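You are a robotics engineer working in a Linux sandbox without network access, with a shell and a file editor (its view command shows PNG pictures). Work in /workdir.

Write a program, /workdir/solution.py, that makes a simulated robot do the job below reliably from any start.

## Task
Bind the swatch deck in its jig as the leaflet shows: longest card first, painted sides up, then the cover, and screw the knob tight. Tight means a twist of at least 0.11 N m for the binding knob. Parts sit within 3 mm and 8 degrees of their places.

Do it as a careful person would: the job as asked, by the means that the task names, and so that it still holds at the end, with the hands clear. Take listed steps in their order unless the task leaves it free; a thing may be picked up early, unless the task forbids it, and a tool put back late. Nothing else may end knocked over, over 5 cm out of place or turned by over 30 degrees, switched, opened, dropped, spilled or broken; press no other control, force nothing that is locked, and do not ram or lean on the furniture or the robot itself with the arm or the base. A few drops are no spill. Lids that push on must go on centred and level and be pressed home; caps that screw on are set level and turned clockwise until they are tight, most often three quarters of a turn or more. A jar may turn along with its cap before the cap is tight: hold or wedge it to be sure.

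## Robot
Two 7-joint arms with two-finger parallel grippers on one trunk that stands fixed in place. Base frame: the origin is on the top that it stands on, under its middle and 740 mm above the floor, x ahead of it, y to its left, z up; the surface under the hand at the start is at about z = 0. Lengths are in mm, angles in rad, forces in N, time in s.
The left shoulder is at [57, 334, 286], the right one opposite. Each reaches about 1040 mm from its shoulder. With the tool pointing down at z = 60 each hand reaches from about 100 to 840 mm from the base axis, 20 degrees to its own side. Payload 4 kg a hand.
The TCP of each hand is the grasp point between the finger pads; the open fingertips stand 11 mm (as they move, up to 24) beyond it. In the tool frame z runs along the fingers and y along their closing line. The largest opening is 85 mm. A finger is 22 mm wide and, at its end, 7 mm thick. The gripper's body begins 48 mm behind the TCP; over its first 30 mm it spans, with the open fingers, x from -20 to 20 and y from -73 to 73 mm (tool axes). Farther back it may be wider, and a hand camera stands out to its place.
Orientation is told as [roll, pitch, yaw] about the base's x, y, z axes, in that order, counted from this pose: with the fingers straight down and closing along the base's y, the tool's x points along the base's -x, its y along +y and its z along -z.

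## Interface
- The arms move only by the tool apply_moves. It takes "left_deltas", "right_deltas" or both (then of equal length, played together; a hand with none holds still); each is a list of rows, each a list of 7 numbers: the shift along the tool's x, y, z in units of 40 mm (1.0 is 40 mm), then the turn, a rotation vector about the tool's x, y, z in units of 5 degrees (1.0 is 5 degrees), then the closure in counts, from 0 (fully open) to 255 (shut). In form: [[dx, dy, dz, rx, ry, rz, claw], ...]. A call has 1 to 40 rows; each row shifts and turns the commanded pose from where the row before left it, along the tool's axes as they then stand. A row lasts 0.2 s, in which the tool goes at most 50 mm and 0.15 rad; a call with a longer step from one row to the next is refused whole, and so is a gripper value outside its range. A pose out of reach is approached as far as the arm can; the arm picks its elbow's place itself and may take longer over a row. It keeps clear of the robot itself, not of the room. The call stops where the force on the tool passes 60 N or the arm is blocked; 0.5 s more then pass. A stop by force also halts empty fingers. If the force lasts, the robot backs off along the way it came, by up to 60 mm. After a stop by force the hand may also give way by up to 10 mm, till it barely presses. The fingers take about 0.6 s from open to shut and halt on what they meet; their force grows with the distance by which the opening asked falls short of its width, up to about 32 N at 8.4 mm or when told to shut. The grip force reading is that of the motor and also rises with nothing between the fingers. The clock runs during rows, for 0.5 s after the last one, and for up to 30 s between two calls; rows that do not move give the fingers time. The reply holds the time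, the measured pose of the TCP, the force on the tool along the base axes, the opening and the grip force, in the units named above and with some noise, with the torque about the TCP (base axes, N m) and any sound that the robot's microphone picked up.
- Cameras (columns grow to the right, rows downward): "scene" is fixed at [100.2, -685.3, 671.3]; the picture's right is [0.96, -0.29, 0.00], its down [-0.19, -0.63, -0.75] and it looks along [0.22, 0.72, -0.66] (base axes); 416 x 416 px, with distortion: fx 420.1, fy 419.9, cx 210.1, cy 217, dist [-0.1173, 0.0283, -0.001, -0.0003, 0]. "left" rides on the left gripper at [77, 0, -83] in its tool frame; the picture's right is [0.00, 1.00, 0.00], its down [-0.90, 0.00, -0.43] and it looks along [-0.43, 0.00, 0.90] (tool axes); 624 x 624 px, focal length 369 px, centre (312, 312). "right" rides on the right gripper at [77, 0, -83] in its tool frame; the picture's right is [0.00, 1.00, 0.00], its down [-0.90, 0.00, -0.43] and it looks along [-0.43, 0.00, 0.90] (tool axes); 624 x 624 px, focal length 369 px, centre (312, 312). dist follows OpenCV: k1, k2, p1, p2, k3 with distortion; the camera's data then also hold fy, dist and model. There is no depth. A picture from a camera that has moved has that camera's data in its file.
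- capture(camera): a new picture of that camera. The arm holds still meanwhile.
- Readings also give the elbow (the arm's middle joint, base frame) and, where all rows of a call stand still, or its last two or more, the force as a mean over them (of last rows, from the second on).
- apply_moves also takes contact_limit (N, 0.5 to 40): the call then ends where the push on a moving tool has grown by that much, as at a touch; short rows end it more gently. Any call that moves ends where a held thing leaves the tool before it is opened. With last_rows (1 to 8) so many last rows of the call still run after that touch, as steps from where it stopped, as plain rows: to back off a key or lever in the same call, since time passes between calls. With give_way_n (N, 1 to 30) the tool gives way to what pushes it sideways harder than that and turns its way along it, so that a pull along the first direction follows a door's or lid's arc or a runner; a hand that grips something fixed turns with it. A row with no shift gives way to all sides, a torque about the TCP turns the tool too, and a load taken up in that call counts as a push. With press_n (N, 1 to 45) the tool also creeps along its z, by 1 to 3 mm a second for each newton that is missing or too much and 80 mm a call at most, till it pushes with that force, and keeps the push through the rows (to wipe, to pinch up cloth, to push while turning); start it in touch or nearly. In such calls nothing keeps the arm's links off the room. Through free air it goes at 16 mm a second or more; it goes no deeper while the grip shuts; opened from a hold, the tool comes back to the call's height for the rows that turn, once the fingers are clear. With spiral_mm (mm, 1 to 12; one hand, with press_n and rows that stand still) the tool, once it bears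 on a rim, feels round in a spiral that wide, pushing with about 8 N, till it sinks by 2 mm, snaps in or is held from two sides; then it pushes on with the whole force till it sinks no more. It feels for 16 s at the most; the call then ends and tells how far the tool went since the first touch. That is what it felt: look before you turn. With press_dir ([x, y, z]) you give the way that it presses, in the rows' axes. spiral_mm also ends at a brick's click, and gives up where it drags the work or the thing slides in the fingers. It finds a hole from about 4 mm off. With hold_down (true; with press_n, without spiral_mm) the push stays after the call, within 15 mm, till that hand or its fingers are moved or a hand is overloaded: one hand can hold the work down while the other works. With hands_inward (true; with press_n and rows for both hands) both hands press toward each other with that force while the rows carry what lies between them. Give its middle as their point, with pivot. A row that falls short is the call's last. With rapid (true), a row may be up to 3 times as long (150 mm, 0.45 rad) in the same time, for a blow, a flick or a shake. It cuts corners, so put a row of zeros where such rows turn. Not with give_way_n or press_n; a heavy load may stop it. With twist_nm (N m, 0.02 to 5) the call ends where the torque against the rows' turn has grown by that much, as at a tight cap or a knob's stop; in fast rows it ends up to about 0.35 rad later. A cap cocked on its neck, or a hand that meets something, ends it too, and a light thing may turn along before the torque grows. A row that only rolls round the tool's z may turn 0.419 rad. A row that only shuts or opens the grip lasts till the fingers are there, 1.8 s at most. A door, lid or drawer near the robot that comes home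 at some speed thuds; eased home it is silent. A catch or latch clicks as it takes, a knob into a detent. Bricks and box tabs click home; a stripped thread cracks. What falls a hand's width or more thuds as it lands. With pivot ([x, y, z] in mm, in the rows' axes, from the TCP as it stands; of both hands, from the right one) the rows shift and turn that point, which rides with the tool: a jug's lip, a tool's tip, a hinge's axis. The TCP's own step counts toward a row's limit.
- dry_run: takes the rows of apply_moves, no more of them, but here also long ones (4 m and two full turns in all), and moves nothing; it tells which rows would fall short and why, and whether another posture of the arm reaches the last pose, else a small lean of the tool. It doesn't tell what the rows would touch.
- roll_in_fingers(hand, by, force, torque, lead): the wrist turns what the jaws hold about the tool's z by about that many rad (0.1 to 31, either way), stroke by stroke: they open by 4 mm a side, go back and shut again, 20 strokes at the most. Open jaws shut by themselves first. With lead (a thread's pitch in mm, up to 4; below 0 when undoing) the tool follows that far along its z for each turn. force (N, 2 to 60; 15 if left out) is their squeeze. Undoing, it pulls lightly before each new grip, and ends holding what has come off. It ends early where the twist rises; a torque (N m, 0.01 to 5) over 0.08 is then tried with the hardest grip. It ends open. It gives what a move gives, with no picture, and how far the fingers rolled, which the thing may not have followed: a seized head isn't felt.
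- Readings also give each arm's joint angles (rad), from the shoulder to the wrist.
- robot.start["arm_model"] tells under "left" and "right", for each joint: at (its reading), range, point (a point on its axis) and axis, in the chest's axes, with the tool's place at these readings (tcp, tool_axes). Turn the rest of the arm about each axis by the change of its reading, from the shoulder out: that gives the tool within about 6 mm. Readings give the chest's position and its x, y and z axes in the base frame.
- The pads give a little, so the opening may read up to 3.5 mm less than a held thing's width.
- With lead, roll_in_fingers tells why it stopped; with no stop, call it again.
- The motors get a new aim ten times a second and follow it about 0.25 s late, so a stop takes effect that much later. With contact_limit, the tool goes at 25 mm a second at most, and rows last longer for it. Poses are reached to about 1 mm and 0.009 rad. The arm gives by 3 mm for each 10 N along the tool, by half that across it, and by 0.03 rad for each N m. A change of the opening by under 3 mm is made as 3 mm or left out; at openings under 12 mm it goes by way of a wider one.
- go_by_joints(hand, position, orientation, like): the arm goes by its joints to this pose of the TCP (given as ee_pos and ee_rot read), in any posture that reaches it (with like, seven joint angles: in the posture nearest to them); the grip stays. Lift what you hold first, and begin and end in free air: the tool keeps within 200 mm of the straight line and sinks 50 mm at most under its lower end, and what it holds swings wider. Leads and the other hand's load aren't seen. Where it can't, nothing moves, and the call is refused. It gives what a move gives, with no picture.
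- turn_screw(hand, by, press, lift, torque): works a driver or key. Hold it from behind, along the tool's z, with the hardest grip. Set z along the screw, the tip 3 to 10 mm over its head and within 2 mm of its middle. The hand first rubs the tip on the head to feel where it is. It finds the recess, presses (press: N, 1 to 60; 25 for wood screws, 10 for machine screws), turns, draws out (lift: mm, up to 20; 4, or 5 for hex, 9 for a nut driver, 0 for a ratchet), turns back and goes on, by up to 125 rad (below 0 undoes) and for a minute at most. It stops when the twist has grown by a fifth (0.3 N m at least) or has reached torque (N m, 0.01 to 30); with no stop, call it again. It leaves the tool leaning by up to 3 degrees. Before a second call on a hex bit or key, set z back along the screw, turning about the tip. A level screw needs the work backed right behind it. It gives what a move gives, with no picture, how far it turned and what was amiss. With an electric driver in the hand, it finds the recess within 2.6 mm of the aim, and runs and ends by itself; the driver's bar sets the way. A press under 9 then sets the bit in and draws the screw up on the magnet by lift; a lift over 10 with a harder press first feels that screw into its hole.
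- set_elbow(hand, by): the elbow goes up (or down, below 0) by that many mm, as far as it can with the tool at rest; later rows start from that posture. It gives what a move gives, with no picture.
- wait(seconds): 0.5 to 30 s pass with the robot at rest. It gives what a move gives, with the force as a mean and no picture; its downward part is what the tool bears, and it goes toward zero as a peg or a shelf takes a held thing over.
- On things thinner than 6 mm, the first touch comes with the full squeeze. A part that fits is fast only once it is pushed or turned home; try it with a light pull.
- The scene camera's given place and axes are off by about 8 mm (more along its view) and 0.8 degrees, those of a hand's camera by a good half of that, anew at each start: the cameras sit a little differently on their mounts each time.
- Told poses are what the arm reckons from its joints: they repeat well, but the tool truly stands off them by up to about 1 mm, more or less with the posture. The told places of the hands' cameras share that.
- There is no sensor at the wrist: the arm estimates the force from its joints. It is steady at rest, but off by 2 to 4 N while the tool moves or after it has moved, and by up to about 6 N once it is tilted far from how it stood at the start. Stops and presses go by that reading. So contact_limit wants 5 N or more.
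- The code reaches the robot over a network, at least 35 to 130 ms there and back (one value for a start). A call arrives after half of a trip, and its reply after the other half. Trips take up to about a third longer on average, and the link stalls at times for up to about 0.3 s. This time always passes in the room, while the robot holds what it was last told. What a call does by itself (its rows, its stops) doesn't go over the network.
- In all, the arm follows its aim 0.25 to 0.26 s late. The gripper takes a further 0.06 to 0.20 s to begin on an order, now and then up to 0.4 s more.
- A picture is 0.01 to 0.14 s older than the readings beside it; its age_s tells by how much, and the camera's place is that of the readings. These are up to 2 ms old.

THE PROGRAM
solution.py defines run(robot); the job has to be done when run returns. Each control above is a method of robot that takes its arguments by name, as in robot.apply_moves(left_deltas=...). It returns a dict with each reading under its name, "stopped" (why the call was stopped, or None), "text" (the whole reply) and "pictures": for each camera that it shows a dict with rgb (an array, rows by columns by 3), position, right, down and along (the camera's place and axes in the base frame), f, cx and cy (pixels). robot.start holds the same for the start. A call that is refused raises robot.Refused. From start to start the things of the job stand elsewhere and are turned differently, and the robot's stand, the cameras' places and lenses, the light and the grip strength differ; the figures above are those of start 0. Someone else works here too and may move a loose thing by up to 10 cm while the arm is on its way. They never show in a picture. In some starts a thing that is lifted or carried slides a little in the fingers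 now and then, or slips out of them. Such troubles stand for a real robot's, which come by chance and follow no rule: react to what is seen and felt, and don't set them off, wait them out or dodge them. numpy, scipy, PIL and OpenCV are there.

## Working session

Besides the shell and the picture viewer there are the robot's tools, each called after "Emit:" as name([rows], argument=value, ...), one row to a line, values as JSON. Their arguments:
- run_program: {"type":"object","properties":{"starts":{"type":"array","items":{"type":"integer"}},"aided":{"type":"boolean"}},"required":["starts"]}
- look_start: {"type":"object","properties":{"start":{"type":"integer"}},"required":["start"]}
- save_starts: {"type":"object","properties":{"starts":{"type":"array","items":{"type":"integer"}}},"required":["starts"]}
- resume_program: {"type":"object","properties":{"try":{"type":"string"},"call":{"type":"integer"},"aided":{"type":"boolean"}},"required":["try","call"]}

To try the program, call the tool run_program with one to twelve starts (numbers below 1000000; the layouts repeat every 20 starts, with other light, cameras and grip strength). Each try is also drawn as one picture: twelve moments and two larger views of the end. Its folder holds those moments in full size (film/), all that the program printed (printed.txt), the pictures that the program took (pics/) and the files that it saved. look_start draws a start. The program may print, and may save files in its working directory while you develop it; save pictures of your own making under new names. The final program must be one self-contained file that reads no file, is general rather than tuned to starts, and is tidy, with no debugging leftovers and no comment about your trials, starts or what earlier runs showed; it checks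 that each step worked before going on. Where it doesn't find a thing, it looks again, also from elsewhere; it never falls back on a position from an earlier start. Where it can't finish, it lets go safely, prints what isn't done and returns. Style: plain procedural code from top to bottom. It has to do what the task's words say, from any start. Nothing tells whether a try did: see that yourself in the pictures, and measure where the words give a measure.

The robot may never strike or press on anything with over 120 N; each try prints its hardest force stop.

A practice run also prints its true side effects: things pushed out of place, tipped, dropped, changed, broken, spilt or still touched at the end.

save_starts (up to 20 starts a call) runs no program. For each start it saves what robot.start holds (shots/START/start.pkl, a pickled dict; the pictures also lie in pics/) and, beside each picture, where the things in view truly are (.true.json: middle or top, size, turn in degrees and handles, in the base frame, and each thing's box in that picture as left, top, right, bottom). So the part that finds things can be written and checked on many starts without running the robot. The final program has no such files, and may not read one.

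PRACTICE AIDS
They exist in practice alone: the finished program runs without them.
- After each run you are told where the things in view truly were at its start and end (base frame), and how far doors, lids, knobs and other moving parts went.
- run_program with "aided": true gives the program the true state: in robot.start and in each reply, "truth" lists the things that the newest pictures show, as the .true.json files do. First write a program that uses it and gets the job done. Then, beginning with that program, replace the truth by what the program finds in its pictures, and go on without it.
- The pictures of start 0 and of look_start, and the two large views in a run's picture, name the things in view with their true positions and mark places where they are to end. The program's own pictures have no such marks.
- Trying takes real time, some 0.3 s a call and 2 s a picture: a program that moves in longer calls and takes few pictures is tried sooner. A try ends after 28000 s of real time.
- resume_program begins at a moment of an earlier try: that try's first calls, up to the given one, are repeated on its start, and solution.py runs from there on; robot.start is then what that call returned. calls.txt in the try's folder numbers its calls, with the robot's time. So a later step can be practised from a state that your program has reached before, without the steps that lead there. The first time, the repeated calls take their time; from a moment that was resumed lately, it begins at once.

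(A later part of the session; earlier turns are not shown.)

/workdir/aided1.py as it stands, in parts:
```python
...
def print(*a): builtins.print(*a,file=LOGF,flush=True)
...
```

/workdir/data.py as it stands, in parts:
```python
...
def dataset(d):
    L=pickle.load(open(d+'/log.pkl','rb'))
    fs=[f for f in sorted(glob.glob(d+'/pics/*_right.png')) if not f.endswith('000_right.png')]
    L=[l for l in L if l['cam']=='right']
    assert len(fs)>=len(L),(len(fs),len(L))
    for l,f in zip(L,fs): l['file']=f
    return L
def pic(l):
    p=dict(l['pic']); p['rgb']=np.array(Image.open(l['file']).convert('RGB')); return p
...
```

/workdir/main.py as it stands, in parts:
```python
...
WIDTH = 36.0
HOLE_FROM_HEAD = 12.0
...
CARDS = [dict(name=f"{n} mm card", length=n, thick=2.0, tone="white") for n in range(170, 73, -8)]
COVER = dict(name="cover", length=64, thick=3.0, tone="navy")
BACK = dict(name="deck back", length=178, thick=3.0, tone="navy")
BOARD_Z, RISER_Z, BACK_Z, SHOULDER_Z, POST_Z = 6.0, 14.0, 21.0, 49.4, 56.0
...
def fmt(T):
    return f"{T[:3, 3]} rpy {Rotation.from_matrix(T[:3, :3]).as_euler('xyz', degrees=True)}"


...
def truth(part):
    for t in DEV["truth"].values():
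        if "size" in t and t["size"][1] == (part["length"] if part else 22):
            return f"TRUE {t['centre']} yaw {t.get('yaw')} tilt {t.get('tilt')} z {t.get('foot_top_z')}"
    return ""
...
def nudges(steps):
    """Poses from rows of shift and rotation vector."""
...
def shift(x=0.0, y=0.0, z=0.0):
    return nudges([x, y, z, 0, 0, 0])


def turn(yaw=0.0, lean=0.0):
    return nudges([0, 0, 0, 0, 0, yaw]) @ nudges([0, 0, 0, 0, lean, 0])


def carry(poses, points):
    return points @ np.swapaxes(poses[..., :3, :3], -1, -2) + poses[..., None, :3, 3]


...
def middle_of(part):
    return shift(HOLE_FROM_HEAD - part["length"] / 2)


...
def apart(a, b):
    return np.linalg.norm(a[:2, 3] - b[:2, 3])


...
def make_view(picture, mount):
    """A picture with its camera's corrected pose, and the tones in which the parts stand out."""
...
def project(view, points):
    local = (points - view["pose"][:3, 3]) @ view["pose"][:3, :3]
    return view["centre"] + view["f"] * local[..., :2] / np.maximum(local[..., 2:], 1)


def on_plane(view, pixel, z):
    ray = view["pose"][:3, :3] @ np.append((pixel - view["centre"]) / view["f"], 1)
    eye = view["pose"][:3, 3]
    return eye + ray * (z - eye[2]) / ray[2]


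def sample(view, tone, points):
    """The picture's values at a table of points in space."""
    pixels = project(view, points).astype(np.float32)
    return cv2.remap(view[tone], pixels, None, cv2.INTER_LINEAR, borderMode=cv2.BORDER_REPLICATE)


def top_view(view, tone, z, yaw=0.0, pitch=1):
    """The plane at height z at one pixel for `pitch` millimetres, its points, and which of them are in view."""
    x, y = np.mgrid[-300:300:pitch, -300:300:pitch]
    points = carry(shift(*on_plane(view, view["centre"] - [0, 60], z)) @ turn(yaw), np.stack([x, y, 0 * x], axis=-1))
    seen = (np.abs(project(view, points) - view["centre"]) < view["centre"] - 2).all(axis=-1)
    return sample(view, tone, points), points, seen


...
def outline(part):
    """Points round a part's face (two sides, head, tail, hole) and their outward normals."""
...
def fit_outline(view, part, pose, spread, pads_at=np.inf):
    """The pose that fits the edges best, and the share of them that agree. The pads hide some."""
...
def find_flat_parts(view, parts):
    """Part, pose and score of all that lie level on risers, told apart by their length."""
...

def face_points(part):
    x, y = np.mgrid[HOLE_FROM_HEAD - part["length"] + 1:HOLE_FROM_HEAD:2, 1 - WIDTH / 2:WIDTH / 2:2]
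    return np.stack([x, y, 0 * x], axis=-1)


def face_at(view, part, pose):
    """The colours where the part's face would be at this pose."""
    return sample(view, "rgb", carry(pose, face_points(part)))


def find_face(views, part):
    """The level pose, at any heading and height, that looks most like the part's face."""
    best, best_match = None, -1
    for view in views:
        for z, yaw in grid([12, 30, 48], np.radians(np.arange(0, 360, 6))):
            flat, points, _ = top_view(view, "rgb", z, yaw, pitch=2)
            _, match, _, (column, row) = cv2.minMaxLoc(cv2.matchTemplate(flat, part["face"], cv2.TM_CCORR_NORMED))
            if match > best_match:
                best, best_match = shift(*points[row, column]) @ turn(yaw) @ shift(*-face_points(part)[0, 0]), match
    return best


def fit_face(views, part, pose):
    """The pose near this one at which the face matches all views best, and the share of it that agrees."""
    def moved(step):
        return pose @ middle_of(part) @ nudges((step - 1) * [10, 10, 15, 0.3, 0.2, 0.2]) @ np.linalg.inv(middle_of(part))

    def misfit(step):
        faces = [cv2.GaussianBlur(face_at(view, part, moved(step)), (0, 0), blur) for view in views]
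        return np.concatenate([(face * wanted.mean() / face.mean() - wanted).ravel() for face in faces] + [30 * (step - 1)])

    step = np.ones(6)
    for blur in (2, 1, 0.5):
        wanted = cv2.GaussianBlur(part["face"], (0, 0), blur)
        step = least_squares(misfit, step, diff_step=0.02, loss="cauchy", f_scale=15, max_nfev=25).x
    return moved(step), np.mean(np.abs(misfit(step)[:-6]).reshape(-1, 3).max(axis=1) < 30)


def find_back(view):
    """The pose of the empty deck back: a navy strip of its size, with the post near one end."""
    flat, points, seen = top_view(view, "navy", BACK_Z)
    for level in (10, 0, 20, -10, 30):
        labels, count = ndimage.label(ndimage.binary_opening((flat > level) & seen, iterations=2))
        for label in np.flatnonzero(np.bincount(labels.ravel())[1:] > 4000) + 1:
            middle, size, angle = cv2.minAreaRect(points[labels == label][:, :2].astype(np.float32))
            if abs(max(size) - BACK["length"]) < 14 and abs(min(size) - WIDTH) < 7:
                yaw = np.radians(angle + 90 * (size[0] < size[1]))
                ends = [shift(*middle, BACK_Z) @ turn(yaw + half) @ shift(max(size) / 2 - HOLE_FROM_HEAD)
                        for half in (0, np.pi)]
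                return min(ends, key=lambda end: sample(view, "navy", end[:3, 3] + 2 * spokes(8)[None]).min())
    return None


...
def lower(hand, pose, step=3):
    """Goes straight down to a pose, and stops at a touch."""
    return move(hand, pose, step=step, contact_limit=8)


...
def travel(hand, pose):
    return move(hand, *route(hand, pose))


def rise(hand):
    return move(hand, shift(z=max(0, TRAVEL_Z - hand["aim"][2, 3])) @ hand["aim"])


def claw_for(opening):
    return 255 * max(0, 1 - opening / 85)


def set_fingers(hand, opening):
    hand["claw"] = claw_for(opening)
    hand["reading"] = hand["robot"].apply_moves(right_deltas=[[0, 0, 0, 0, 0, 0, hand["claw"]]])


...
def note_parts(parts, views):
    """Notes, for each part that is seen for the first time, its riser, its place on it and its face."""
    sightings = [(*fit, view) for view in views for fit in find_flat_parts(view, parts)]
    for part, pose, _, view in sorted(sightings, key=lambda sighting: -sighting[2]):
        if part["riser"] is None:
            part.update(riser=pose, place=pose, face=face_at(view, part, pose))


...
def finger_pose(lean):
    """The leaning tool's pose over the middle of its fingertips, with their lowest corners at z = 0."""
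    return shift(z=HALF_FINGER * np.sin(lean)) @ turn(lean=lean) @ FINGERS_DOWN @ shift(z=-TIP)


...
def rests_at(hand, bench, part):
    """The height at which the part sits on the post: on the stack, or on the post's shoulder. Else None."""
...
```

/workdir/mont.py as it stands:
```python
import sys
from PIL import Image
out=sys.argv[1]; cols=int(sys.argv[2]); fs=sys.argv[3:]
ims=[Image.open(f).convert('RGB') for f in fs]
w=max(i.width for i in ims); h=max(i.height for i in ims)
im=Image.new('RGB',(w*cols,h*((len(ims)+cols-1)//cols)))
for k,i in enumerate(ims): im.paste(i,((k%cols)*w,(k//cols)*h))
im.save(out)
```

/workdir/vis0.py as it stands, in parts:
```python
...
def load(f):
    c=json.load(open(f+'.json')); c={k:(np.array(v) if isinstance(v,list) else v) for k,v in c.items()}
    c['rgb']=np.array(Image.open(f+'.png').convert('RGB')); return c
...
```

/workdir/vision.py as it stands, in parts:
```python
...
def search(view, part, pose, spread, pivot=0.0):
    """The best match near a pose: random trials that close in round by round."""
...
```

```bash
cd /workdir
cat > snip.py <<'E'
def remedy_A(part):
    grip=bench["jig"]@shift(-3,0,max(19.5,bench["top"]-10))@finger_pose(0)
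    hand["claw"]=claw_for(46)
    travel(hand,shift(z=POST_Z-bench["top"]+15)@grip); lower(hand,grip,step=5); set_fingers(hand,33); print("w",hand["reading"]["right_gripper_width"],hand["reading"]["right_wrist_force"],end=" "); set_fingers(hand,46); rise(hand)
part=[p for p in bench["parts"] if p["name"]==part["name"]][0]
h=rests_at(hand,bench,part); print(part["name"],h,end=" ")
for name,f in [("A",remedy_A)]*3:
    if h==bench["top"]: break
    f(part); h=rests_at(hand,bench,part); print(name,h,end=" ")
print(truth(BACK)[:38])
E
python3 mktest.py 030_start39 "74 mm card" snip.py
```

```text
call ['292']
```

Emit:
resume_program(try="030_start39", call=313, aided=true)

```text
start 39: the program ran to its end; ended at 341 s after 12 calls; force stops 0; side effects: none; picture: runs/033_start39/film.png
truly, at the start (base frame, mm): umber swatch card middle [354.0, 27.0, 15.0], turned -90.0 degrees; sienna swatch card middle [254.0, -207.0, 15.0], turned -90.0 degrees; sap swatch card middle [362.0, -339.0, 15.0], turned -90.0 degrees; leaf swatch card middle [366.0, 159.0, 15.0], turned -90.0 degrees; viridian swatch card middle [370.0, -141.0, 15.0], turned -90.0 degrees; cerulean swatch card middle [374.0, -273.0, 15.0], turned -90.0 degrees; ultramarine swatch card middle [234.0, 93.0, 15.0], turned -90.0 degrees; violet swatch card middle [382.0, 93.0, 15.0], turned -90.0 degrees; rose swatch card middle [226.0, -273.0, 15.0], turned -90.0 degrees; alizarin swatch card middle [222.0, -141.0, 15.0], turned -90.0 degrees; burnt orange swatch card middle [218.0, 159.0, 15.0], turned -90.0 degrees; gold swatch card middle [214.0, -339.0, 15.0], turned -90.0 degrees; lemon swatch card middle [402.0, -207.0, 15.0], turned -90.0 degrees; deck cover middle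 [207.0, 27.0, 16.0], turned -90.0 degrees; binding knob middle [415.0, -84.0, 15.0], turned 9.0 degrees; swatch leaflet middle [578.0, -128.0, 133.0], turned -89.0 degrees
truly, at the end (base frame, mm): umber swatch card middle [303.0, -57.0, 23.0], turned -90.0 degrees; sienna swatch card middle [306.0, -58.0, 25.0], turned -90.0 degrees; sap swatch card middle [311.0, -58.0, 27.0], turned -90.0 degrees; leaf swatch card middle [314.0, -57.0, 29.0], turned -90.0 degrees; viridian swatch card middle [318.0, -57.0, 31.0], turned -90.0 degrees; cerulean swatch card middle [322.0, -57.0, 32.0], turned -90.0 degrees; ultramarine swatch card middle [327.0, -58.0, 34.0], turned -90.0 degrees; violet swatch card middle [330.0, -58.0, 36.0], turned -90.0 degrees; rose swatch card middle [334.0, -58.0, 38.0], turned -90.0 degrees; alizarin swatch card middle [339.0, -58.0, 40.0], turned -90.0 degrees; burnt orange swatch card middle [343.0, -57.0, 42.0], turned -91.0 degrees; gold swatch card middle [346.0, -58.0, 44.0], turned -90.0 degrees; lemon swatch card middle [351.0, -58.0, 46.0], turned -90.0 degrees; deck cover middle [207.0, 27.0, 16.0], turned -90.0 degrees; binding knob middle [415.0, -84.0, 15.0], turned 8.0 degrees; deck back middle [298.0, -57.0, 37.0], turned -90.0 degrees
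74 mm card 49.4 w 36.0 [2.0, -2.1, 1.8] A 45.0 TRUE [298.0, -57.0, 37.0] yaw -90.0 ti
```

```bash
cd /workdir && python3 mktest.py 030_start41 "74 mm card" snip.py
```

```text
call ['312']
```

Emit:
resume_program(try="030_start41", call=334, aided=true)

```text
start 41: the program ran to its end; ended at 370 s after 12 calls; force stops 0; side effects: none; picture: runs/034_start41/film.png
truly, at the start (base frame, mm): umber swatch card middle [304.0, 127.0, 15.0], turned -90.0 degrees; sienna swatch card middle [204.0, -107.0, 15.0], turned -90.0 degrees; sap swatch card middle [312.0, -239.0, 15.0], turned -90.0 degrees; leaf swatch card middle [316.0, 259.0, 15.0], turned -90.0 degrees; viridian swatch card middle [320.0, -41.0, 15.0], turned -90.0 degrees; cerulean swatch card middle [324.0, -173.0, 15.0], turned -90.0 degrees; ultramarine swatch card middle [184.0, 193.0, 15.0], turned -90.0 degrees; violet swatch card middle [332.0, 193.0, 15.0], turned -90.0 degrees; burnt orange swatch card middle [168.0, 259.0, 15.0], turned -90.0 degrees; lemon swatch card middle [352.0, -107.0, 15.0], turned -90.0 degrees; deck cover middle [157.0, 127.0, 16.0], turned -90.0 degrees; binding knob middle [346.0, 84.0, 15.0], turned 0.0 degrees; swatch leaflet middle [522.0, 19.0, 133.0], turned -90.0 degrees; swatch board middle [255.0, 10.0, 26.0], turned -90.0 degrees; deck back middle [248.0, 43.0, 37.0], turned -90.0 degrees; blue t-shirt middle [234.0, 425.0, 24.0], its own corners (two of the hem, then the upper outer ends) [[241.0, 395.0, 1.0], [253.0, 417.0, 1.0], [210.0, 474.0, 1.0], [314.0, 409.0, 7.0]], the middle of its top edge [173.0, 424.0, 10.0], 23% lying open
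truly, at the end (base frame, mm): umber swatch card middle [252.0, 44.0, 23.0], turned -90.0 degrees; sienna swatch card middle [256.0, 43.0, 25.0], turned -90.0 degrees; sap swatch card middle [260.0, 42.0, 27.0], turned -90.0 degrees; leaf swatch card middle [264.0, 42.0, 29.0], turned -90.0 degrees; viridian swatch card middle [269.0, 42.0, 31.0], turned -90.0 degrees; cerulean swatch card middle [272.0, 43.0, 32.0], turned -90.0 degrees; ultramarine swatch card middle [277.0, 42.0, 34.0], turned -90.0 degrees; violet swatch card middle [280.0, 42.0, 36.0], turned -90.0 degrees; rose swatch card middle [285.0, 42.0, 38.0], turned -90.0 degrees; alizarin swatch card middle [288.0, 42.0, 40.0], turned -90.0 degrees; burnt orange swatch card middle [293.0, 42.0, 42.0], turned -90.0 degrees; gold swatch card middle [297.0, 42.0, 44.0], turned -90.0 degrees; lemon swatch card middle [301.0, 43.0, 46.0], turned -90.0 degrees; deck cover middle [157.0, 127.0, 16.0], turned -90.0 degrees; binding knob middle [346.0, 84.0, 15.0], turned 0.0 degrees; deck back middle [249.0, 43.0, 37.0], turned -90.0 degrees
74 mm card 49.4 w 36.0 [-0.1, -0.9, 1.4] A 45.0 TRUE [249.0, 43.0, 37.0] yaw -90.0 til
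```

```bash
cd /workdir && python3 mktest.py 030_start42 "90 mm card" snip.py
```

```text
call ['252']
```

Emit:
resume_program(try="030_start42", call=274, aided=true)

```text
start 42: the program ran to its end; ended at 326 s after 12 calls; force stops 0; side effects: none; picture: runs/035_start42/film.png
truly, at the start (base frame, mm): umber swatch card middle [354.0, 127.0, 15.0], turned -90.0 degrees; sienna swatch card middle [254.0, -107.0, 15.0], turned -90.0 degrees; sap swatch card middle [362.0, -239.0, 15.0], turned -90.0 degrees; leaf swatch card middle [366.0, 259.0, 15.0], turned -90.0 degrees; viridian swatch card middle [370.0, -41.0, 15.0], turned -90.0 degrees; cerulean swatch card middle [374.0, -173.0, 15.0], turned -90.0 degrees; ultramarine swatch card middle [234.0, 193.0, 15.0], turned -90.0 degrees; violet swatch card middle [382.0, 193.0, 15.0], turned -90.0 degrees; rose swatch card middle [226.0, -173.0, 15.0], turned -90.0 degrees; alizarin swatch card middle [222.0, -41.0, 15.0], turned -90.0 degrees; burnt orange swatch card middle [218.0, 259.0, 15.0], turned -90.0 degrees; gold swatch card middle [214.0, -239.0, 15.0], turned -90.0 degrees; lemon swatch card middle [402.0, -107.0, 15.0], turned -90.0 degrees; deck cover middle [207.0, 127.0, 16.0], turned -90.0 degrees; binding knob middle [429.0, 43.0, 15.0], turned 90.0 degrees; swatch leaflet middle [574.0, 27.0, 133.0], turned -88.0 degrees
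truly, at the end (base frame, mm): umber swatch card middle [303.0, 43.0, 23.0], turned -90.0 degrees; sienna swatch card middle [307.0, 43.0, 25.0], turned -90.0 degrees; sap swatch card middle [311.0, 43.0, 27.0], turned -90.0 degrees; leaf swatch card middle [314.0, 43.0, 29.0], turned -90.0 degrees; viridian swatch card middle [318.0, 43.0, 31.0], turned -90.0 degrees; cerulean swatch card middle [322.0, 43.0, 32.0], turned -90.0 degrees; ultramarine swatch card middle [326.0, 43.0, 34.0], turned -90.0 degrees; violet swatch card middle [331.0, 44.0, 36.0], turned -90.0 degrees; rose swatch card middle [335.0, 44.0, 38.0], turned -90.0 degrees; alizarin swatch card middle [339.0, 44.0, 40.0], turned -90.0 degrees; burnt orange swatch card middle [343.0, 44.0, 42.0], turned -90.0 degrees; gold swatch card middle [214.0, -239.0, 15.0], turned -90.0 degrees; lemon swatch card middle [402.0, -107.0, 15.0], turned -90.0 degrees; deck cover middle [207.0, 127.0, 16.0], turned -90.0 degrees; binding knob middle [429.0, 43.0, 15.0], turned 90.0 degrees; deck back middle [299.0, 43.0, 37.0], turned -90.0 degrees
90 mm card 49.4 w 36.0 [-0.8, -2.9, 0.4] A 41.0 TRUE [299.0, 43.0, 37.0] yaw -90.0 til
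```

```bash
cd /workdir
cat data.py; cat lostpics.py; ls runs | tr '\n' ' '; grep -h "LOST" runs/029*/log.txt runs/030*/log.txt | cut -c1-260
```

```text
import pickle,glob,numpy as np
from PIL import Image
def dataset(d):
    L=pickle.load(open(d+'/log.pkl','rb'))
    fs=[f for f in sorted(glob.glob(d+'/pics/*_right.png')) if not f.endswith('000_right.png')]
    L=[l for l in L if l['cam']=='right']
    assert len(fs)>=len(L),(len(fs),len(L))
    for l,f in zip(L,fs): l['file']=f
    return L
def pic(l):
    p=dict(l['pic']); p['rgb']=np.array(Image.open(l['file']).convert('RGB')); return p
RUNS=sorted(glob.glob('runs/011_start*'))
import sys,re
from data import dataset
r,tag,k=sys.argv[1],sys.argv[2],int(sys.argv[3]); L=dataset('runs/'+r); t='';last=[];out=[]
for l in open('runs/'+r+'/log.txt'):
    if l.startswith('====='): t=l[6:]
    elif l.startswith('  pic'): last.append(int(l.split()[1]))
    elif l.startswith('LOST') and t.startswith(tag): out.append(last[-2:])
print(*[L[i]['file'] for i in out[k]])
002_start1 003_start2 004_start2 005_start3 006_start1 007_start1 007_start14 007_start2 007_start3 008_start14 009_start14 010_start14 011_start0 011_start10 011_start11 011_start12 011_start4 011_start5 011_start6 011_start7 011_start8 011_start9 012_start11 013_start0 014_start1 014_start13 015_start15 015_start16 015_start17 016_start16 016_start18 016_start19 016_start20 016_start21 016_start22 016_start23 016_start24 017_start18 018_start25 018_start26 018_start27 018_start28 018_start29 019_start29 020_start29 021_start29 022_start26 023_start30 023_start31 023_start32 024_start25 025_start25 026_start25 027_start25 028_start25 029_start33 029_start34 029_start35 030_start36 030_start37 030_start38 030_start39 030_start40 030_start41 030_start42 030_start43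 030_start44 030_start45 030_start46 030_start47 031_start42 032_start38 033_start39 034_start41 035_start42 LOST found [260.87 -93.14  12.  ] rpy [0. 0. 0.] -> [260.64 -92.43  10.76] rpy [-15.05   1.33   0.14] share 0.99 TRUE [260.0, -92.0, 13.0] yaw -90.0 tilt 20 z [6.0, 20.0]
LOST found [ 258.84 -100.84   12.  ] rpy [0. 0. 0.] -> [ 261.37 -101.13   13.2 ] rpy [-1.96  1.65  0.31] share 0.99 TRUE [261.0, -101.0, 15.0] yaw -90.0 tilt 0 z [14.0, 16.0]
LOST found [365.76 259.93  12.  ] rpy [0. 0. 0.] -> [369.28 258.61  14.59] rpy [7.56 6.33 1.34] share 0.95 TRUE [365.0, 259.0, 15.0] yaw -91.0 tilt 0 z [14.0, 16.0]
LOST found [352.06  95.47  12.  ] rpy [0. 0. 0.] -> [351.96  95.55   8.49] rpy [-2.33 -0.8   0.23] share 0.81 TRUE [350.0, 96.0, 7.0] yaw -90.0 tilt 0 z [6.0, 8.0]
LOST found [352.4   95.94  12.  ] rpy [0. 0. 0.] -> [351.72  95.56   8.26] rpy [-2.32 -0.76  0.26] share 0.82 TRUE [350.0, 96.0, 7.0] yaw -90.0 tilt 0 z [6.0, 8.0]
LOST found [351.61  95.9   12.  ] rpy [0. 0. 0.] -> [352.26  97.57  13.81] rpy [-28.5   -1.6    0.01] share 0.75 TRUE [350.0, 96.0, 7.0] yaw -90.0 tilt 0 z [6.0, 8.0]
LOST found [351.78  95.75  12.  ] rpy [0. 0. 0.] -> [352.41  96.6   11.23] rpy [-19.04  -0.96   0.01] share 0.76 TRUE [350.0, 96.0, 7.0] yaw -90.0 tilt 0 z [6.0, 8.0]
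LOST found [351.53  95.73  12.  ] rpy [0. 0. 0.] -> [352.3   97.6   14.37] rpy [-29.2   -1.49  -0.03] share 0.76 TRUE [350.0, 96.0, 7.0] yaw -90.0 tilt 0 z [6.0, 8.0]
LOST found [350.99  92.09  12.  ] rpy [0. 0. 0.] -> [354.11  98.68 -10.79] rpy [65.04  4.8  -9.86] share 0.73 TRUE [350.0, 96.0, 7.0] yaw -90.0 tilt 0 z [6.0, 8.0]
LOST found [351.69  92.43  12.  ] rpy [0. 0. 0.] -> [353.    97.14   4.98] rpy [ 39.85 -15.15  -6.88] share 0.74 TRUE [351.0, 96.0, 7.0] yaw -90.0 tilt 0 z [6.0, 8.0]
LOST found [352.09  26.25  12.  ] rpy [0. 0. 0.] -> [354.26  27.12  13.56] rpy [ 1.13  1.83 -0.23] share 0.86 TRUE [354.0, 27.0, 15.0] yaw -90.0 tilt 0 z [14.0, 16.0]
LOST found [ 287.52 -111.67   12.  ] rpy [0. 0. 0.] -> [ 288.78 -109.09   11.69] rpy [-12.47   0.52  -0.55] share 0.95 TRUE [288.0, -109.0, 13.0] yaw -91.0 tilt 18 z [6.0, 19.0]
LOST found [ 288.74 -118.77   12.  ] rpy [0. 0. 0.] -> [ 288.92 -117.37   11.64] rpy [-14.96   1.48  -2.17] share 0.96 TRUE [288.0, -117.0, 13.0] yaw -92.0 tilt 19 z [6.0, 20.0]
LOST found [ 288.16 -131.52   12.  ] rpy [0. 0. 0.] -> [ 288.66 -127.05   12.46] rpy [-16.53   0.23  -0.51] share 0.98 TRUE [288.0, -127.0, 14.0] yaw -91.0 tilt 21 z [6.0, 21.0]
LOST found [ 288.69 -133.98   12.  ] rpy [0. 0. 0.] -> [ 290.73 -134.64   14.62] rpy [-18.29   3.15  -0.13] share 0.96 TRUE [288.0, -135.0, 16.0] yaw -90.0 tilt 21 z [9.0, 24.0]
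LOST found [ 287.33 -133.73   12.  ] rpy [0. 0. 0.] -> [ 288.85 -134.41   14.81] rpy [-16.6    0.99   0.22] share 0.98 TRUE [288.0, -135.0, 16.0] yaw -90.0 tilt 21 z [9.0, 24.0]
LOST found [ 323.17 -123.34   12.  ] rpy [0. 0. 0.] -> [ 325.26 -124.6    11.08] rpy [-13.28   1.79   0.19] share 0.86 TRUE [323.0, -125.0, 13.0] yaw -90.0 tilt 18 z [6.0, 19.0]
LOST found [ 323.37 -123.44   12.  ] rpy [0. 0. 0.] -> [ 324.63 -124.66   11.74] rpy [-12.21   1.3    0.22] share 0.86 TRUE [323.0, -125.0, 13.0] yaw -90.0 tilt 18 z [6.0, 19.0]
LOST found [ 323.81 -127.96   12.  ] rpy [0. 0. 0.] -> [ 327.44 -124.62   10.93] rpy [-12.77   0.68   0.21] share 0.83 TRUE [323.0, -125.0, 13.0] yaw -90.0 tilt 18 z [6.0, 19.0]
LOST found [ 323.51 -128.16   12.  ] rpy [0. 0. 0.] -> [ 326.03 -124.55   11.26] rpy [-12.64   0.52   0.08] share 0.84 TRUE [323.0, -125.0, 13.0] yaw -90.0 tilt 18 z [6.0, 19.0]
LOST found [ 324.   -123.68   12.  ] rpy [0. 0. 0.] -> [ 324.77 -124.7    10.99] rpy [-11.93   1.06   0.22] share 0.86 TRUE [323.0, -125.0, 13.0] yaw -90.0 tilt 18 z [6.0, 19.0]
LOST found [ 323.44 -122.79   12.  ] rpy [0. 0. 0.] -> [ 325.73 -121.59    0.09] rpy [31.69  2.86  0.01] share 0.79 TRUE [323.0, -125.0, 13.0] yaw -90.0 tilt 18 z [6.0, 19.0]
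LOST found [ 324.5  -123.41   12.  ] rpy [0. 0. 0.] -> [ 325.97 -124.26    9.76] rpy [-14.95   4.9    0.32] share 0.87 TRUE [323.0, -125.0, 13.0] yaw -90.0 tilt 18 z [6.0, 19.0]
LOST found [ 223.74 -273.13   12.  ] rpy [0. 0. 0.] -> [ 227.05 -272.1    15.1 ] rpy [-0.87  0.03 -0.54] share 1.00 TRUE [227.0, -272.0, 15.0] yaw -90.0 tilt 0 z [14.0, 16.0]
LOST found [270.26  61.48  30.  ] rpy [0. 0. 6.] -> [274.41  60.05  30.49] rpy [-19.81   8.79   5.64] share 0.29 
LOST found [273.08  52.99  30.  ] rpy [0. 0. 0.] -> [272.66  49.75  40.78] rpy [-17.09  -1.92  -4.58] share 0.67 
LOST found [271.27  38.15  30.  ] rpy [  0.   0. -12.] -> [288.65  50.48  31.46] rpy [-42.62  26.85  -6.87] share 0.77 
LOST found [270.87  44.34  30.  ] rpy [ 0.  0. -6.] -> [272.27  51.09  45.74] rpy [ 1.12 -9.6  -2.06] share 0.80 
LOST found [ 310.14 -239.61   12.  ] rpy [0. 0. 0.] -> [ 312.2  -238.88   13.21] rpy [-0.46  3.03  0.29] share 0.76 
LOST found [365.6 261.6  12. ] rpy [0. 0. 0.] -> [366.55 260.58  12.29] rpy [6.22 4.57 1.7 ] share 0.96 
LOST found [338.82  55.01  30.  ] rpy [0. 0. 6.] -> [343.96  45.43  48.11] rpy [-4.06 -5.86  0.34] share 0.89 
LOST found [ 412.47 -339.14   12.  ] rpy [0. 0. 0.] -> [ 424.64 -334.41   -5.52] rpy [26.56 34.15 10.2 ] share 0.68 
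LOST found [ 410.95 -339.47   12.  ] rpy [0. 0. 0.] -> [ 417.24 -339.63    9.76] rpy [-2.28 24.97  4.88] share 0.68 
```

```bash
cd /workdir && python3 mont.py m.png 2 $(python3 lostpics.py 030_start37 "" 1) $(python3 lostpics.py 030_start41 "" 0); grep -n "LOST\|=====\|NOT HELD\|held " runs/030_start37/log.txt | sed -n '/LOST/,+0p;/NOT HELD/p' | cut -c1-200
```

```text
82:NOT HELD 0.0 
91:LOST found [270.26  61.48  30.  ] rpy [0. 0. 6.] -> [274.41  60.05  30.49] rpy [-19.81   8.79   5.64] share 0.29 
97:LOST found [273.08  52.99  30.  ] rpy [0. 0. 0.] -> [272.66  49.75  40.78] rpy [-17.09  -1.92  -4.58] share 0.67 
104:LOST found [271.27  38.15  30.  ] rpy [  0.   0. -12.] -> [288.65  50.48  31.46] rpy [-42.62  26.85  -6.87] share 0.77 
110:LOST found [270.87  44.34  30.  ] rpy [ 0.  0. -6.] -> [272.27  51.09  45.74] rpy [ 1.12 -9.6  -2.06] share 0.80 
```

View /workdir/m.png

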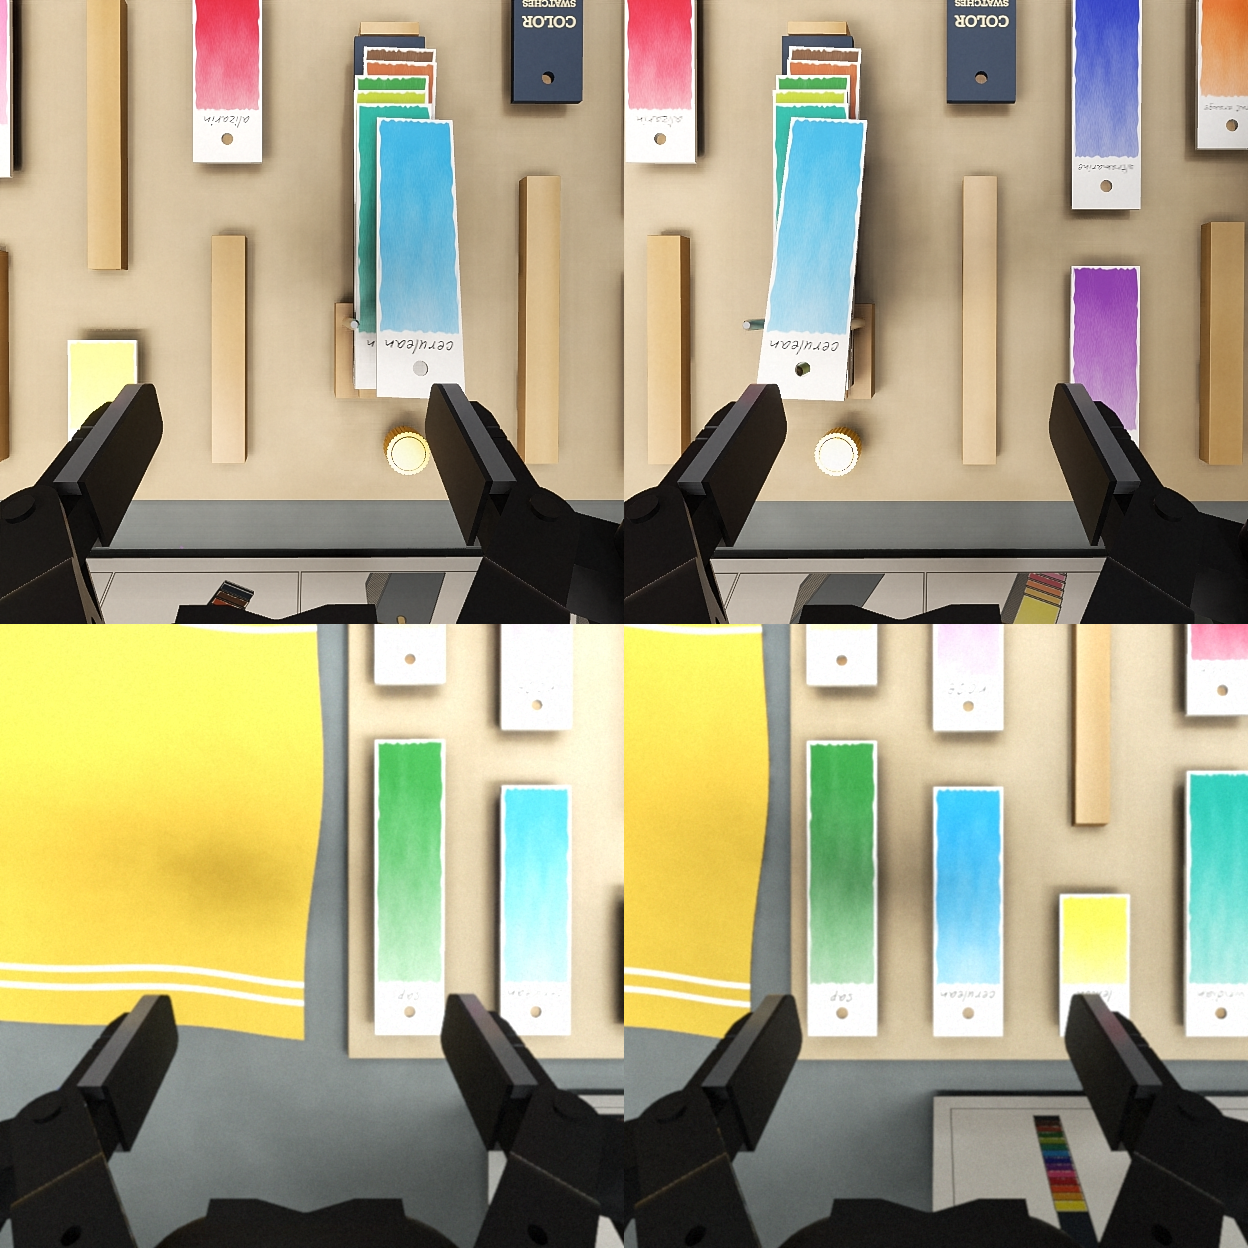

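```bash
cd /workdir && cat > mklost.py <<'E'
"""collect LOST cases: survey views, look_for views, close-ups, truth"""
import re,pickle,glob,numpy as np
from data import dataset
out=[]
for r in sorted(glob.glob('runs/029_*')+glob.glob('runs/030_*')+glob.glob('runs/0[3-9][6-9]_*')+glob.glob('runs/0[4-9]?_*')):
    try: L=dataset(r); lines=open(r+'/log.txt').read().splitlines()
    except Exception as e: continue
    if not any(l.startswith('mount') for l in lines): continue
    tag='';last=[];prev=None
    mount=L[-1]['mount']
    for l in lines:
        if l.startswith('====='): tag=l[6:].split(' t ')[0]
        elif l.startswith('  pic'): last.append(int(l.split()[1]))
        elif l.startswith('LOST found'):
            wide=[]
            for i in last[-3::-1]:
                if L[i]['pic']['position'][2]>280 and len(wide)<3: wide.append(i)
                else: break
            m=re.search(r'TRUE \[(.*?)\] yaw (\S+) tilt (\S+)',l)
            tr=([float(v) for v in m[1].split(',')],float(m[2]),float(m[3])) if m else None
            out.append(dict(run=r,tag=tag,mount=mount,survey=[L[i] for i in range(3)],wide=[L[i] for i in wide],close=[L[i] for i in last[-2:]],truth=tr))
for o in out:
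    for k in ('survey','wide','close'): o[k]=[{a:b for a,b in l.items() if a!='truth'} for l in o[k]]
pickle.dump(out,open('lost.pkl','wb')); print(len(out))
E
python3 mklost.py
cat > t12.py <<'E'
import pickle,sys,time,numpy as np,cv2
import main as M
from main import *
from data import pic
M.note=lambda *a:None
def face_points(part,pitch=1):
    x, y = np.mgrid[HOLE_FROM_HEAD - part["length"] + pitch/2:HOLE_FROM_HEAD:pitch, pitch/2 - WIDTH / 2:WIDTH / 2:pitch]
    return np.stack([x, y, 0 * x], axis=-1)
def detail(face, blur):
    face=np.log(face+30)
    fine = cv2.GaussianBlur(face,(0,0),blur)-cv2.GaussianBlur(face,(0,0),3*blur)
    k=max(1,int(blur))
    fine=fine[::k,::k]
    return (fine/(fine.std()+1e-3)).ravel()
def fit_face(views, part, pose):
    def moved(step):
        return pose @ middle_of(part) @ nudges((step - 1) * [10, 10, 15, 0.3, 0.2, 0.2]) @ np.linalg.inv(middle_of(part))
    def misfit(step):
        return np.concatenate([detail(sample(view,"rgb",carry(moved(step),pts)),blur)-wanted for view in views]+[2*(step-1)])
    step=np.ones(6); pts=face_points(part)
    for blur in BLURS:
        wanted=detail(part["face1"],blur)
        step=least_squares(misfit,step,diff_step=0.02,loss="cauchy",f_scale=1,max_nfev=12).x
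    return moved(step), 1-np.mean(misfit(step)[:-6]**2)/2
BLURS=(3,1.5,0.8)
C=pickle.load(open('lost.pkl','rb')); cache={}
if __name__=='__main__':
  tiles=[]
  for n,c in enumerate(C):
    if len(sys.argv)>1 and str(n) not in sys.argv[1:]: continue
    V=lambda k:[make_view(pic(l),c['mount']) for l in c[k]]
    if c['run'] not in cache:
        parts=[dict(p,riser=None,place=None,face=None) for p in CARDS+[COVER]]
        vs=V('survey')+V('wide')
        S=[(*fit, view) for view in vs for fit in find_flat_parts(view, parts)]
        for part,pose,_,view in sorted(S,key=lambda s:-s[2]):
            if part['riser'] is None:
                pose=fit_outline(view,part,pose,np.array([2,2,.05,.001,.001,.03]))[0]
                part.update(riser=pose,face=face_at(view,part,pose),face1=sample(view,'rgb',carry(pose,face_points(part))))
        cache={c['run']:parts}
    part=[p for p in cache[c['run']] if p['name']==c['tag']][0]
    if part['face'] is None: print(n,'no face'); continue
    wide=V('wide'); close=V('close')
    t=time.time()
    key=f'rough/{c["run"][5:]}_{n}.npy'
    try: rough=np.load(key)
    except Exception: rough=find_face(wide,part); np.save(key,rough)
    mid=(rough@middle_of(part))[:3,3]
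    view=min(wide,key=lambda v:apart(v['pose'],rough@middle_of(part)))
    starts=[shift(*(on_plane(view,project(view,mid),z)-mid))@rough for z in (12,24,36,48)]
    t=time.time()
    fits=[fit_face(close,part,s) for s in starts]
    pose,score=max(fits,key=lambda f:f[1])
    print(n,c['run'][5:],c['tag'][:3],fmt(pose@middle_of(part)@shift(z=-part['thick']/2)),np.array([f[1] for f in fits]),c['truth'],'%.1fs'%(time.time()-t),flush=True)
    for v in close:
        im=v['rgb'].clip(0,255).astype(np.uint8).copy()
        px=project(v,carry(pose,outline(part)[0]))
        for p in px: cv2.circle(im,(int(round(p[0])),int(round(p[1]))),1,(255,0,0),-1)
        cx=int(np.clip(px[:,0].mean()-78,0,624-156)); tiles.append(im[20:460,cx:cx+156])
  from PIL import Image
  tiles=tiles[-24:]; tiles+=[tiles[0]*0]*(-len(tiles)%8)
  Image.fromarray(np.vstack([np.hstack(tiles[i:i+8]) for i in range(0,len(tiles),8)])).save('m.png')
E
mkdir -p rough; python3 t12.py
```

```text
33
0 029_start33 162 [260.61 -92.66  12.3 ] rpy [-18.5    0.37   0.01] [0.94 0.94 0.94 0.33] ([260.0, -92.0, 13.0], -90.0, 20.0) 2.1s
1 029_start33 162 [ 261.53 -101.26   14.44] rpy [-0.39  0.7   0.06] [0.93 0.93 0.67 0.17] ([261.0, -101.0, 15.0], -90.0, 0.0) 2.0s
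2 029_start33 146 [366.36 257.89  16.42] rpy [ 2.27  0.44 -0.49] [0.96 0.96 0.96 0.96] ([365.0, 259.0, 15.0], -91.0, 0.0) 1.6s
3 029_start33 114 [351.25  95.54   7.72] rpy [-0.76  0.05 -0.19] [0.98 0.98 0.39 0.39] ([350.0, 96.0, 7.0], -90.0, 0.0) 1.7s
4 029_start33 114 [350.94  95.56   7.37] rpy [-0.33  0.16 -0.13] [0.98 0.48 0.48 0.39] ([350.0, 96.0, 7.0], -90.0, 0.0) 1.6s
5 029_start33 114 [350.99  95.49   6.76] rpy [-0.88  0.29 -0.16] [0.97 0.4  0.41 0.39] ([350.0, 96.0, 7.0], -90.0, 0.0) 1.5s
6 029_start33 114 [351.16  95.41   7.02] rpy [-0.86  0.46 -0.15] [0.98 0.46 0.32 0.39] ([350.0, 96.0, 7.0], -90.0, 0.0) 1.6s
7 029_start33 114 [351.1   95.42   7.01] rpy [-0.33  0.48 -0.16] [0.98 0.63 0.5  0.39] ([350.0, 96.0, 7.0], -90.0, 0.0) 1.7s
8 029_start33 114 [351.12  95.55   7.11] rpy [-0.78  0.26 -0.15] [0.98 0.98 0.59 0.37] ([350.0, 96.0, 7.0], -90.0, 0.0) 1.6s
9 029_start33 114 [351.32  96.17   7.21] rpy [-0.79  0.31 -0.11] [0.97 0.97 0.57 0.37] ([351.0, 96.0, 7.0], -90.0, 0.0) 1.7s
10 029_start34 170 [354.56  27.15  13.97] rpy [-0.32  1.04  0.09] [0.95 0.95 0.95 0.36] ([354.0, 27.0, 15.0], -90.0, 0.0) 1.6s
11 029_start34 162 [ 288.73 -109.38   12.97] rpy [-17.05  -0.03  -0.53] [0.95 0.95 0.43 0.37] ([288.0, -109.0, 13.0], -91.0, 18.0) 2.3s
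12 029_start34 162 [ 288.62 -117.83   11.73] rpy [-17.19   0.99  -1.77] [0.89 0.89 0.42 0.34] ([288.0, -117.0, 13.0], -92.0, 19.0) 1.7s
13 029_start34 162 [ 288.87 -127.41   13.67] rpy [-19.7   -0.03  -0.47] [0.94 0.94 0.41 0.36] ([288.0, -127.0, 14.0], -91.0, 21.0) 1.8s
14 029_start34 162 [ 289.39 -134.81   15.17] rpy [-20.63   0.87   0.14] [0.45 0.92 0.43 0.41] ([288.0, -135.0, 16.0], -90.0, 21.0) 2.0s
15 029_start34 162 [ 288.94 -134.58   15.39] rpy [-19.17   0.76   0.13] [0.5  0.91 0.44 0.28] ([288.0, -135.0, 16.0], -90.0, 21.0) 2.3s
16 029_start34 154 [ 324.2  -124.5    12.39] rpy [-17.04   0.5    0.09] [0.93 0.93 0.68 0.34] ([323.0, -125.0, 13.0], -90.0, 18.0) 2.0s
17 029_start34 154 [ 324.11 -124.57   12.36] rpy [-17.02   0.56   0.08] [0.93 0.93 0.65 0.33] ([323.0, -125.0, 13.0], -90.0, 18.0) 1.9s
18 029_start34 154 [ 324.   -124.67   12.01] rpy [-17.2    0.19   0.01] [0.94 0.94 0.94 0.35] ([323.0, -125.0, 13.0], -90.0, 18.0) 1.8s
19 029_start34 154 [ 323.92 -124.55   12.28] rpy [-16.98   0.15  -0.06] [0.94 0.94 0.94 0.38] ([323.0, -125.0, 13.0], -90.0, 18.0) 1.8s
20 029_start34 154 [ 324.07 -124.63   11.7 ] rpy [-16.79   0.69   0.08] [0.92 0.92 0.64 0.32] ([323.0, -125.0, 13.0], -90.0, 18.0) 1.7s
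21 029_start34 154 [ 324.23 -124.64   12.1 ] rpy [-16.96   0.71   0.1 ] [0.91 0.91 0.66 0.39] ([323.0, -125.0, 13.0], -90.0, 18.0) 1.9s
22 029_start34 154 [ 324.21 -124.66   11.97] rpy [-16.94   0.69   0.08] [0.92 0.92 0.67 0.33] ([323.0, -125.0, 13.0], -90.0, 18.0) 2.0s
23 029_start35 106 [ 227.5  -272.09   15.65] rpy [-0.85  0.84 -0.49] [0.96 0.95 0.36 0.15] ([227.0, -272.0, 15.0], -90.0, 0.0) 1.2s
24 030_start37 130 [267.55  55.96  15.33] rpy [2.97 9.91 1.89] [0.37 0.35 0.26 0.17] None 1.7s
25 030_start37 130 [271.45  50.99  45.74] rpy [ -0.46 -11.54  -2.05] [0.33 0.29 0.8  0.56] None 1.7s
26 030_start37 130 [265.14  40.9   15.28] rpy [ 7.29  4.37 -6.67] [0.36 0.32 0.26 0.11] None 1.8s
27 030_start37 130 [271.2   50.98  45.69] rpy [  0.04 -11.34  -1.96] [0.38 0.31 0.8  0.33] None 2.0s
28 030_start41 154 [ 310.76 -239.6    14.8 ] rpy [ 0.5   0.74 -0.23] [0.96 0.97 0.97 0.79] None 1.6s
29 030_start42 146 [366.32 258.96  19.  ] rpy [-0.81 -1.33 -0.36] [0.74 0.73 0.78 0.73] None 2.1s
30 030_start42 90  [344.03  44.68  46.65] rpy [-0.36 -4.54  0.54] [0.27 0.34 0.93 0.93] None 1.4s
31 030_start45 154 [ 411.47 -339.55   14.92] rpy [0.14 0.04 0.07] [0.98 0.98 0.98 0.98] None 1.7s
32 030_start45 154 [ 411.39 -339.44   14.99] rpy [-0.05 -0.04  0.05] [0.98 0.98 0.98 0.97] None 2.1s
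```

```bash
cd /workdir
python3 - <<'E'
s=open('main.py').read()
a=s.index('def face_points(part):'); b=s.index('def find_back(view):')
s=s[:a]+'''def face_at(view, part, pose):
    """The colours where the part's face would be at this pose, at one pixel a millimetre."""
    x, y = np.mgrid[HOLE_FROM_HEAD - part["length"]:HOLE_FROM_HEAD, -WIDTH / 2:WIDTH / 2] + 0.5
    return sample(view, "rgb", carry(pose, np.stack([x, y, 0 * x], axis=-1)))


def find_face(view, part, z):
    """The level pose at this height that looks most like the part's face, and how well it matches."""
    face = cv2.resize(part["face"], None, fx=0.5, fy=0.5, interpolation=cv2.INTER_AREA)
    from_corner = shift(part["length"] - HOLE_FROM_HEAD - 1, WIDTH / 2 - 1)
    fits = []
    for yaw in np.radians(np.arange(0, 360, 5)):
        flat, points, _ = top_view(view, "rgb", z, yaw, pitch=2)
        _, match, _, (column, row) = cv2.minMaxLoc(cv2.matchTemplate(flat, face, cv2.TM_CCORR_NORMED))
        fits.append((shift(*points[row, column]) @ turn(yaw) @ from_corner, match))
    return max(fits, key=lambda fit: fit[1])


def detail_of(face, blur):
    """The pattern of a face at one scale, whatever the light on it."""
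    fine, coarse = (cv2.GaussianBlur(np.log(face + 30), (0, 0), size) for size in (blur, 3 * blur))
    detail = (fine - coarse)[::round(blur), ::round(blur)].ravel()
    return detail / (detail.std() + 0.001)


def fit_face(views, part, pose):
    """The pose near this one at which the face matches all views best, and their correlation there."""
    middle = middle_of(part)

    def moved(step):
        return pose @ middle @ nudges((step - 1) * [10, 10, 15, 0.3, 0.2, 0.2]) @ np.linalg.inv(middle)

    def misfit(step):
        gaps = [detail_of(face_at(view, part, moved(step)), blur) - wanted for view in views]
        return np.concatenate(gaps + [2 * (step - 1)])

    step = np.ones(6)
    for blur in (3, 1.5, 0.8):
        wanted = detail_of(part["face"], blur)
        step = least_squares(misfit, step, diff_step=0.02, loss="cauchy", max_nfev=12).x
    return moved(step), 1 - np.mean(misfit(step)[:-6] ** 2) / 2


'''+s[b:]
open('main.py','w').write(s)
E
cat > t13.py <<'E'
import pickle,sys,time,numpy as np,cv2
import main as M
from main import *
from data import pic
M.note=lambda *a:None
C=pickle.load(open('lost.pkl','rb')); cache={}
for n,c in enumerate(C):
    if len(sys.argv)>1 and str(n) not in sys.argv[1:]: continue
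    V=lambda k:[make_view(pic(l),c['mount']) for l in c[k]]
    if c['run'] not in cache:
        parts=[dict(p,riser=None,place=None,face=None) for p in CARDS+[COVER]]
        note_parts(parts,V('survey')+V('wide'))
        cache={c['run']:parts}
    part=[p for p in cache[c['run']] if p['name']==c['tag']][0]
    views=V('close'); t=time.time()
    fits=[fit_face(views,part,find_face(view,part,z)[0]) for view in views for z in (12,24,36,48)]
    pose,score=max(fits,key=lambda f:f[1])
    print(n,c['run'][5:],c['tag'][:3],fmt(pose@middle_of(part)@shift(z=-part['thick']/2)),np.array([f[1] for f in fits]),c['truth'],'%.1fs'%(time.time()-t),flush=True)
E
python3 t13.py 0 1 2 3 5 8 10 11 14 16 21 23 24 25 26 27 28 29 30 31
```

```text
0 029_start33 162 [260.65 -92.74  12.14] rpy [-18.35   0.32  -0.04] [0.95 0.95 0.26 0.27 0.95 0.95 0.71 0.11] ([260.0, -92.0, 13.0], -90.0, 20.0) 13.9s
1 029_start33 162 [ 261.43 -101.4    14.36] rpy [-0.23  0.39  0.03] [0.94 0.94 0.94 0.1  0.94 0.94 0.94 0.15] ([261.0, -101.0, 15.0], -90.0, 0.0) 13.5s
2 029_start33 146 [366.14 258.08  16.  ] rpy [ 2.69 -0.08 -0.6 ] [0.97 0.96 0.06 0.54 0.97 0.96 0.16 0.  ] ([365.0, 259.0, 15.0], -91.0, 0.0) 12.8s
3 029_start33 114 [351.21  95.2    7.45] rpy [-0.54  0.28 -0.55] [0.98 0.98 0.26 0.14 0.98 0.49 0.38 0.35] ([350.0, 96.0, 7.0], -90.0, 0.0) 13.8s
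5 029_start33 114 [350.99  95.17   6.64] rpy [-1.06  0.52 -0.52] [0.97 0.97 0.32 0.1  0.97 0.6  0.39 0.28] ([350.0, 96.0, 7.0], -90.0, 0.0) 13.7s
8 029_start33 114 [351.12  95.21   7.08] rpy [-0.66  0.39 -0.54] [0.98 0.98 0.46 0.15 0.98 0.6  0.38 0.34] ([350.0, 96.0, 7.0], -90.0, 0.0) 13.0s
10 029_start34 170 [354.58  26.72  13.74] rpy [0.02 0.99 0.05] [0.96 0.96 0.08 0.08 0.96 0.96 0.96 0.08] ([354.0, 27.0, 15.0], -90.0, 0.0) 13.4s
11 029_start34 162 [ 288.54 -109.32   12.71] rpy [-16.63  -0.27  -0.84] [0.95 0.95 0.04 0.13 0.95 0.95 0.07 0.08] ([288.0, -109.0, 13.0], -91.0, 18.0) 13.5s
14 029_start34 162 [ 289.34 -134.76   14.95] rpy [-20.82   0.86  -0.12] [ 0.93  0.93  0.06  0.1   0.93  0.93 -0.05  0.08] ([288.0, -135.0, 16.0], -90.0, 21.0) 14.2s
16 029_start34 154 [ 324.3  -124.75   12.23] rpy [-17.03   0.49   0.06] [0.94 0.94 0.11 0.07 0.94 0.94 0.24 0.21] ([323.0, -125.0, 13.0], -90.0, 18.0) 13.5s
21 029_start34 154 [ 324.29 -124.82   11.89] rpy [-17.01   0.7    0.1 ] [0.91 0.91 0.6  0.34 0.91 0.91 0.25 0.22] ([323.0, -125.0, 13.0], -90.0, 18.0) 13.7s
23 029_start35 106 [ 227.02 -272.14   15.17] rpy [-0.5   0.03 -0.47] [0.97 0.97 0.97 0.15 0.97 0.97 0.19 0.21] ([227.0, -272.0, 15.0], -90.0, 0.0) 12.4s
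24 030_start37 130 [271.46  51.01  45.61] rpy [ -0.91 -11.27  -1.99] [0.21 0.31 0.78 0.54 0.49 0.28 0.51 0.31] None 13.9s
25 030_start37 130 [271.5   51.01  45.53] rpy [ -0.6  -11.38  -2.03] [0.25 0.34 0.8  0.57 0.47 0.38 0.8  0.3 ] None 14.0s
26 030_start37 130 [271.4   51.03  46.03] rpy [  0.34 -11.46  -2.01] [0.23 0.41 0.35 0.25 0.4  0.42 0.82 0.58] None 14.2s
27 030_start37 130 [271.28  51.    45.77] rpy [ -0.03 -11.41  -1.93] [0.4  0.38 0.34 0.56 0.34 0.42 0.8  0.43] None 13.6s
28 030_start41 154 [ 310.97 -238.76   14.27] rpy [-0.19  1.07  0.08] [0.94 0.94 0.62 0.37 0.94 0.94 0.2  0.19] None 13.0s
29 030_start42 146 [366.27 260.58  12.96] rpy [0.01 4.31 1.36] [0.79 0.8  0.78 0.3  0.79 0.8  0.78 0.28] None 13.2s
30 030_start42 90  [343.32  44.84  46.59] rpy [-0.4  -5.54  0.76] [0.24 0.42 0.42 0.93 0.27 0.33 0.93 0.93] None 14.5s
31 030_start45 154 [ 411.36 -339.11   14.7 ] rpy [-0.3   0.08  0.23] [0.98 0.98 0.23 0.15 0.18 0.16 0.11 0.13] None 12.9s
```

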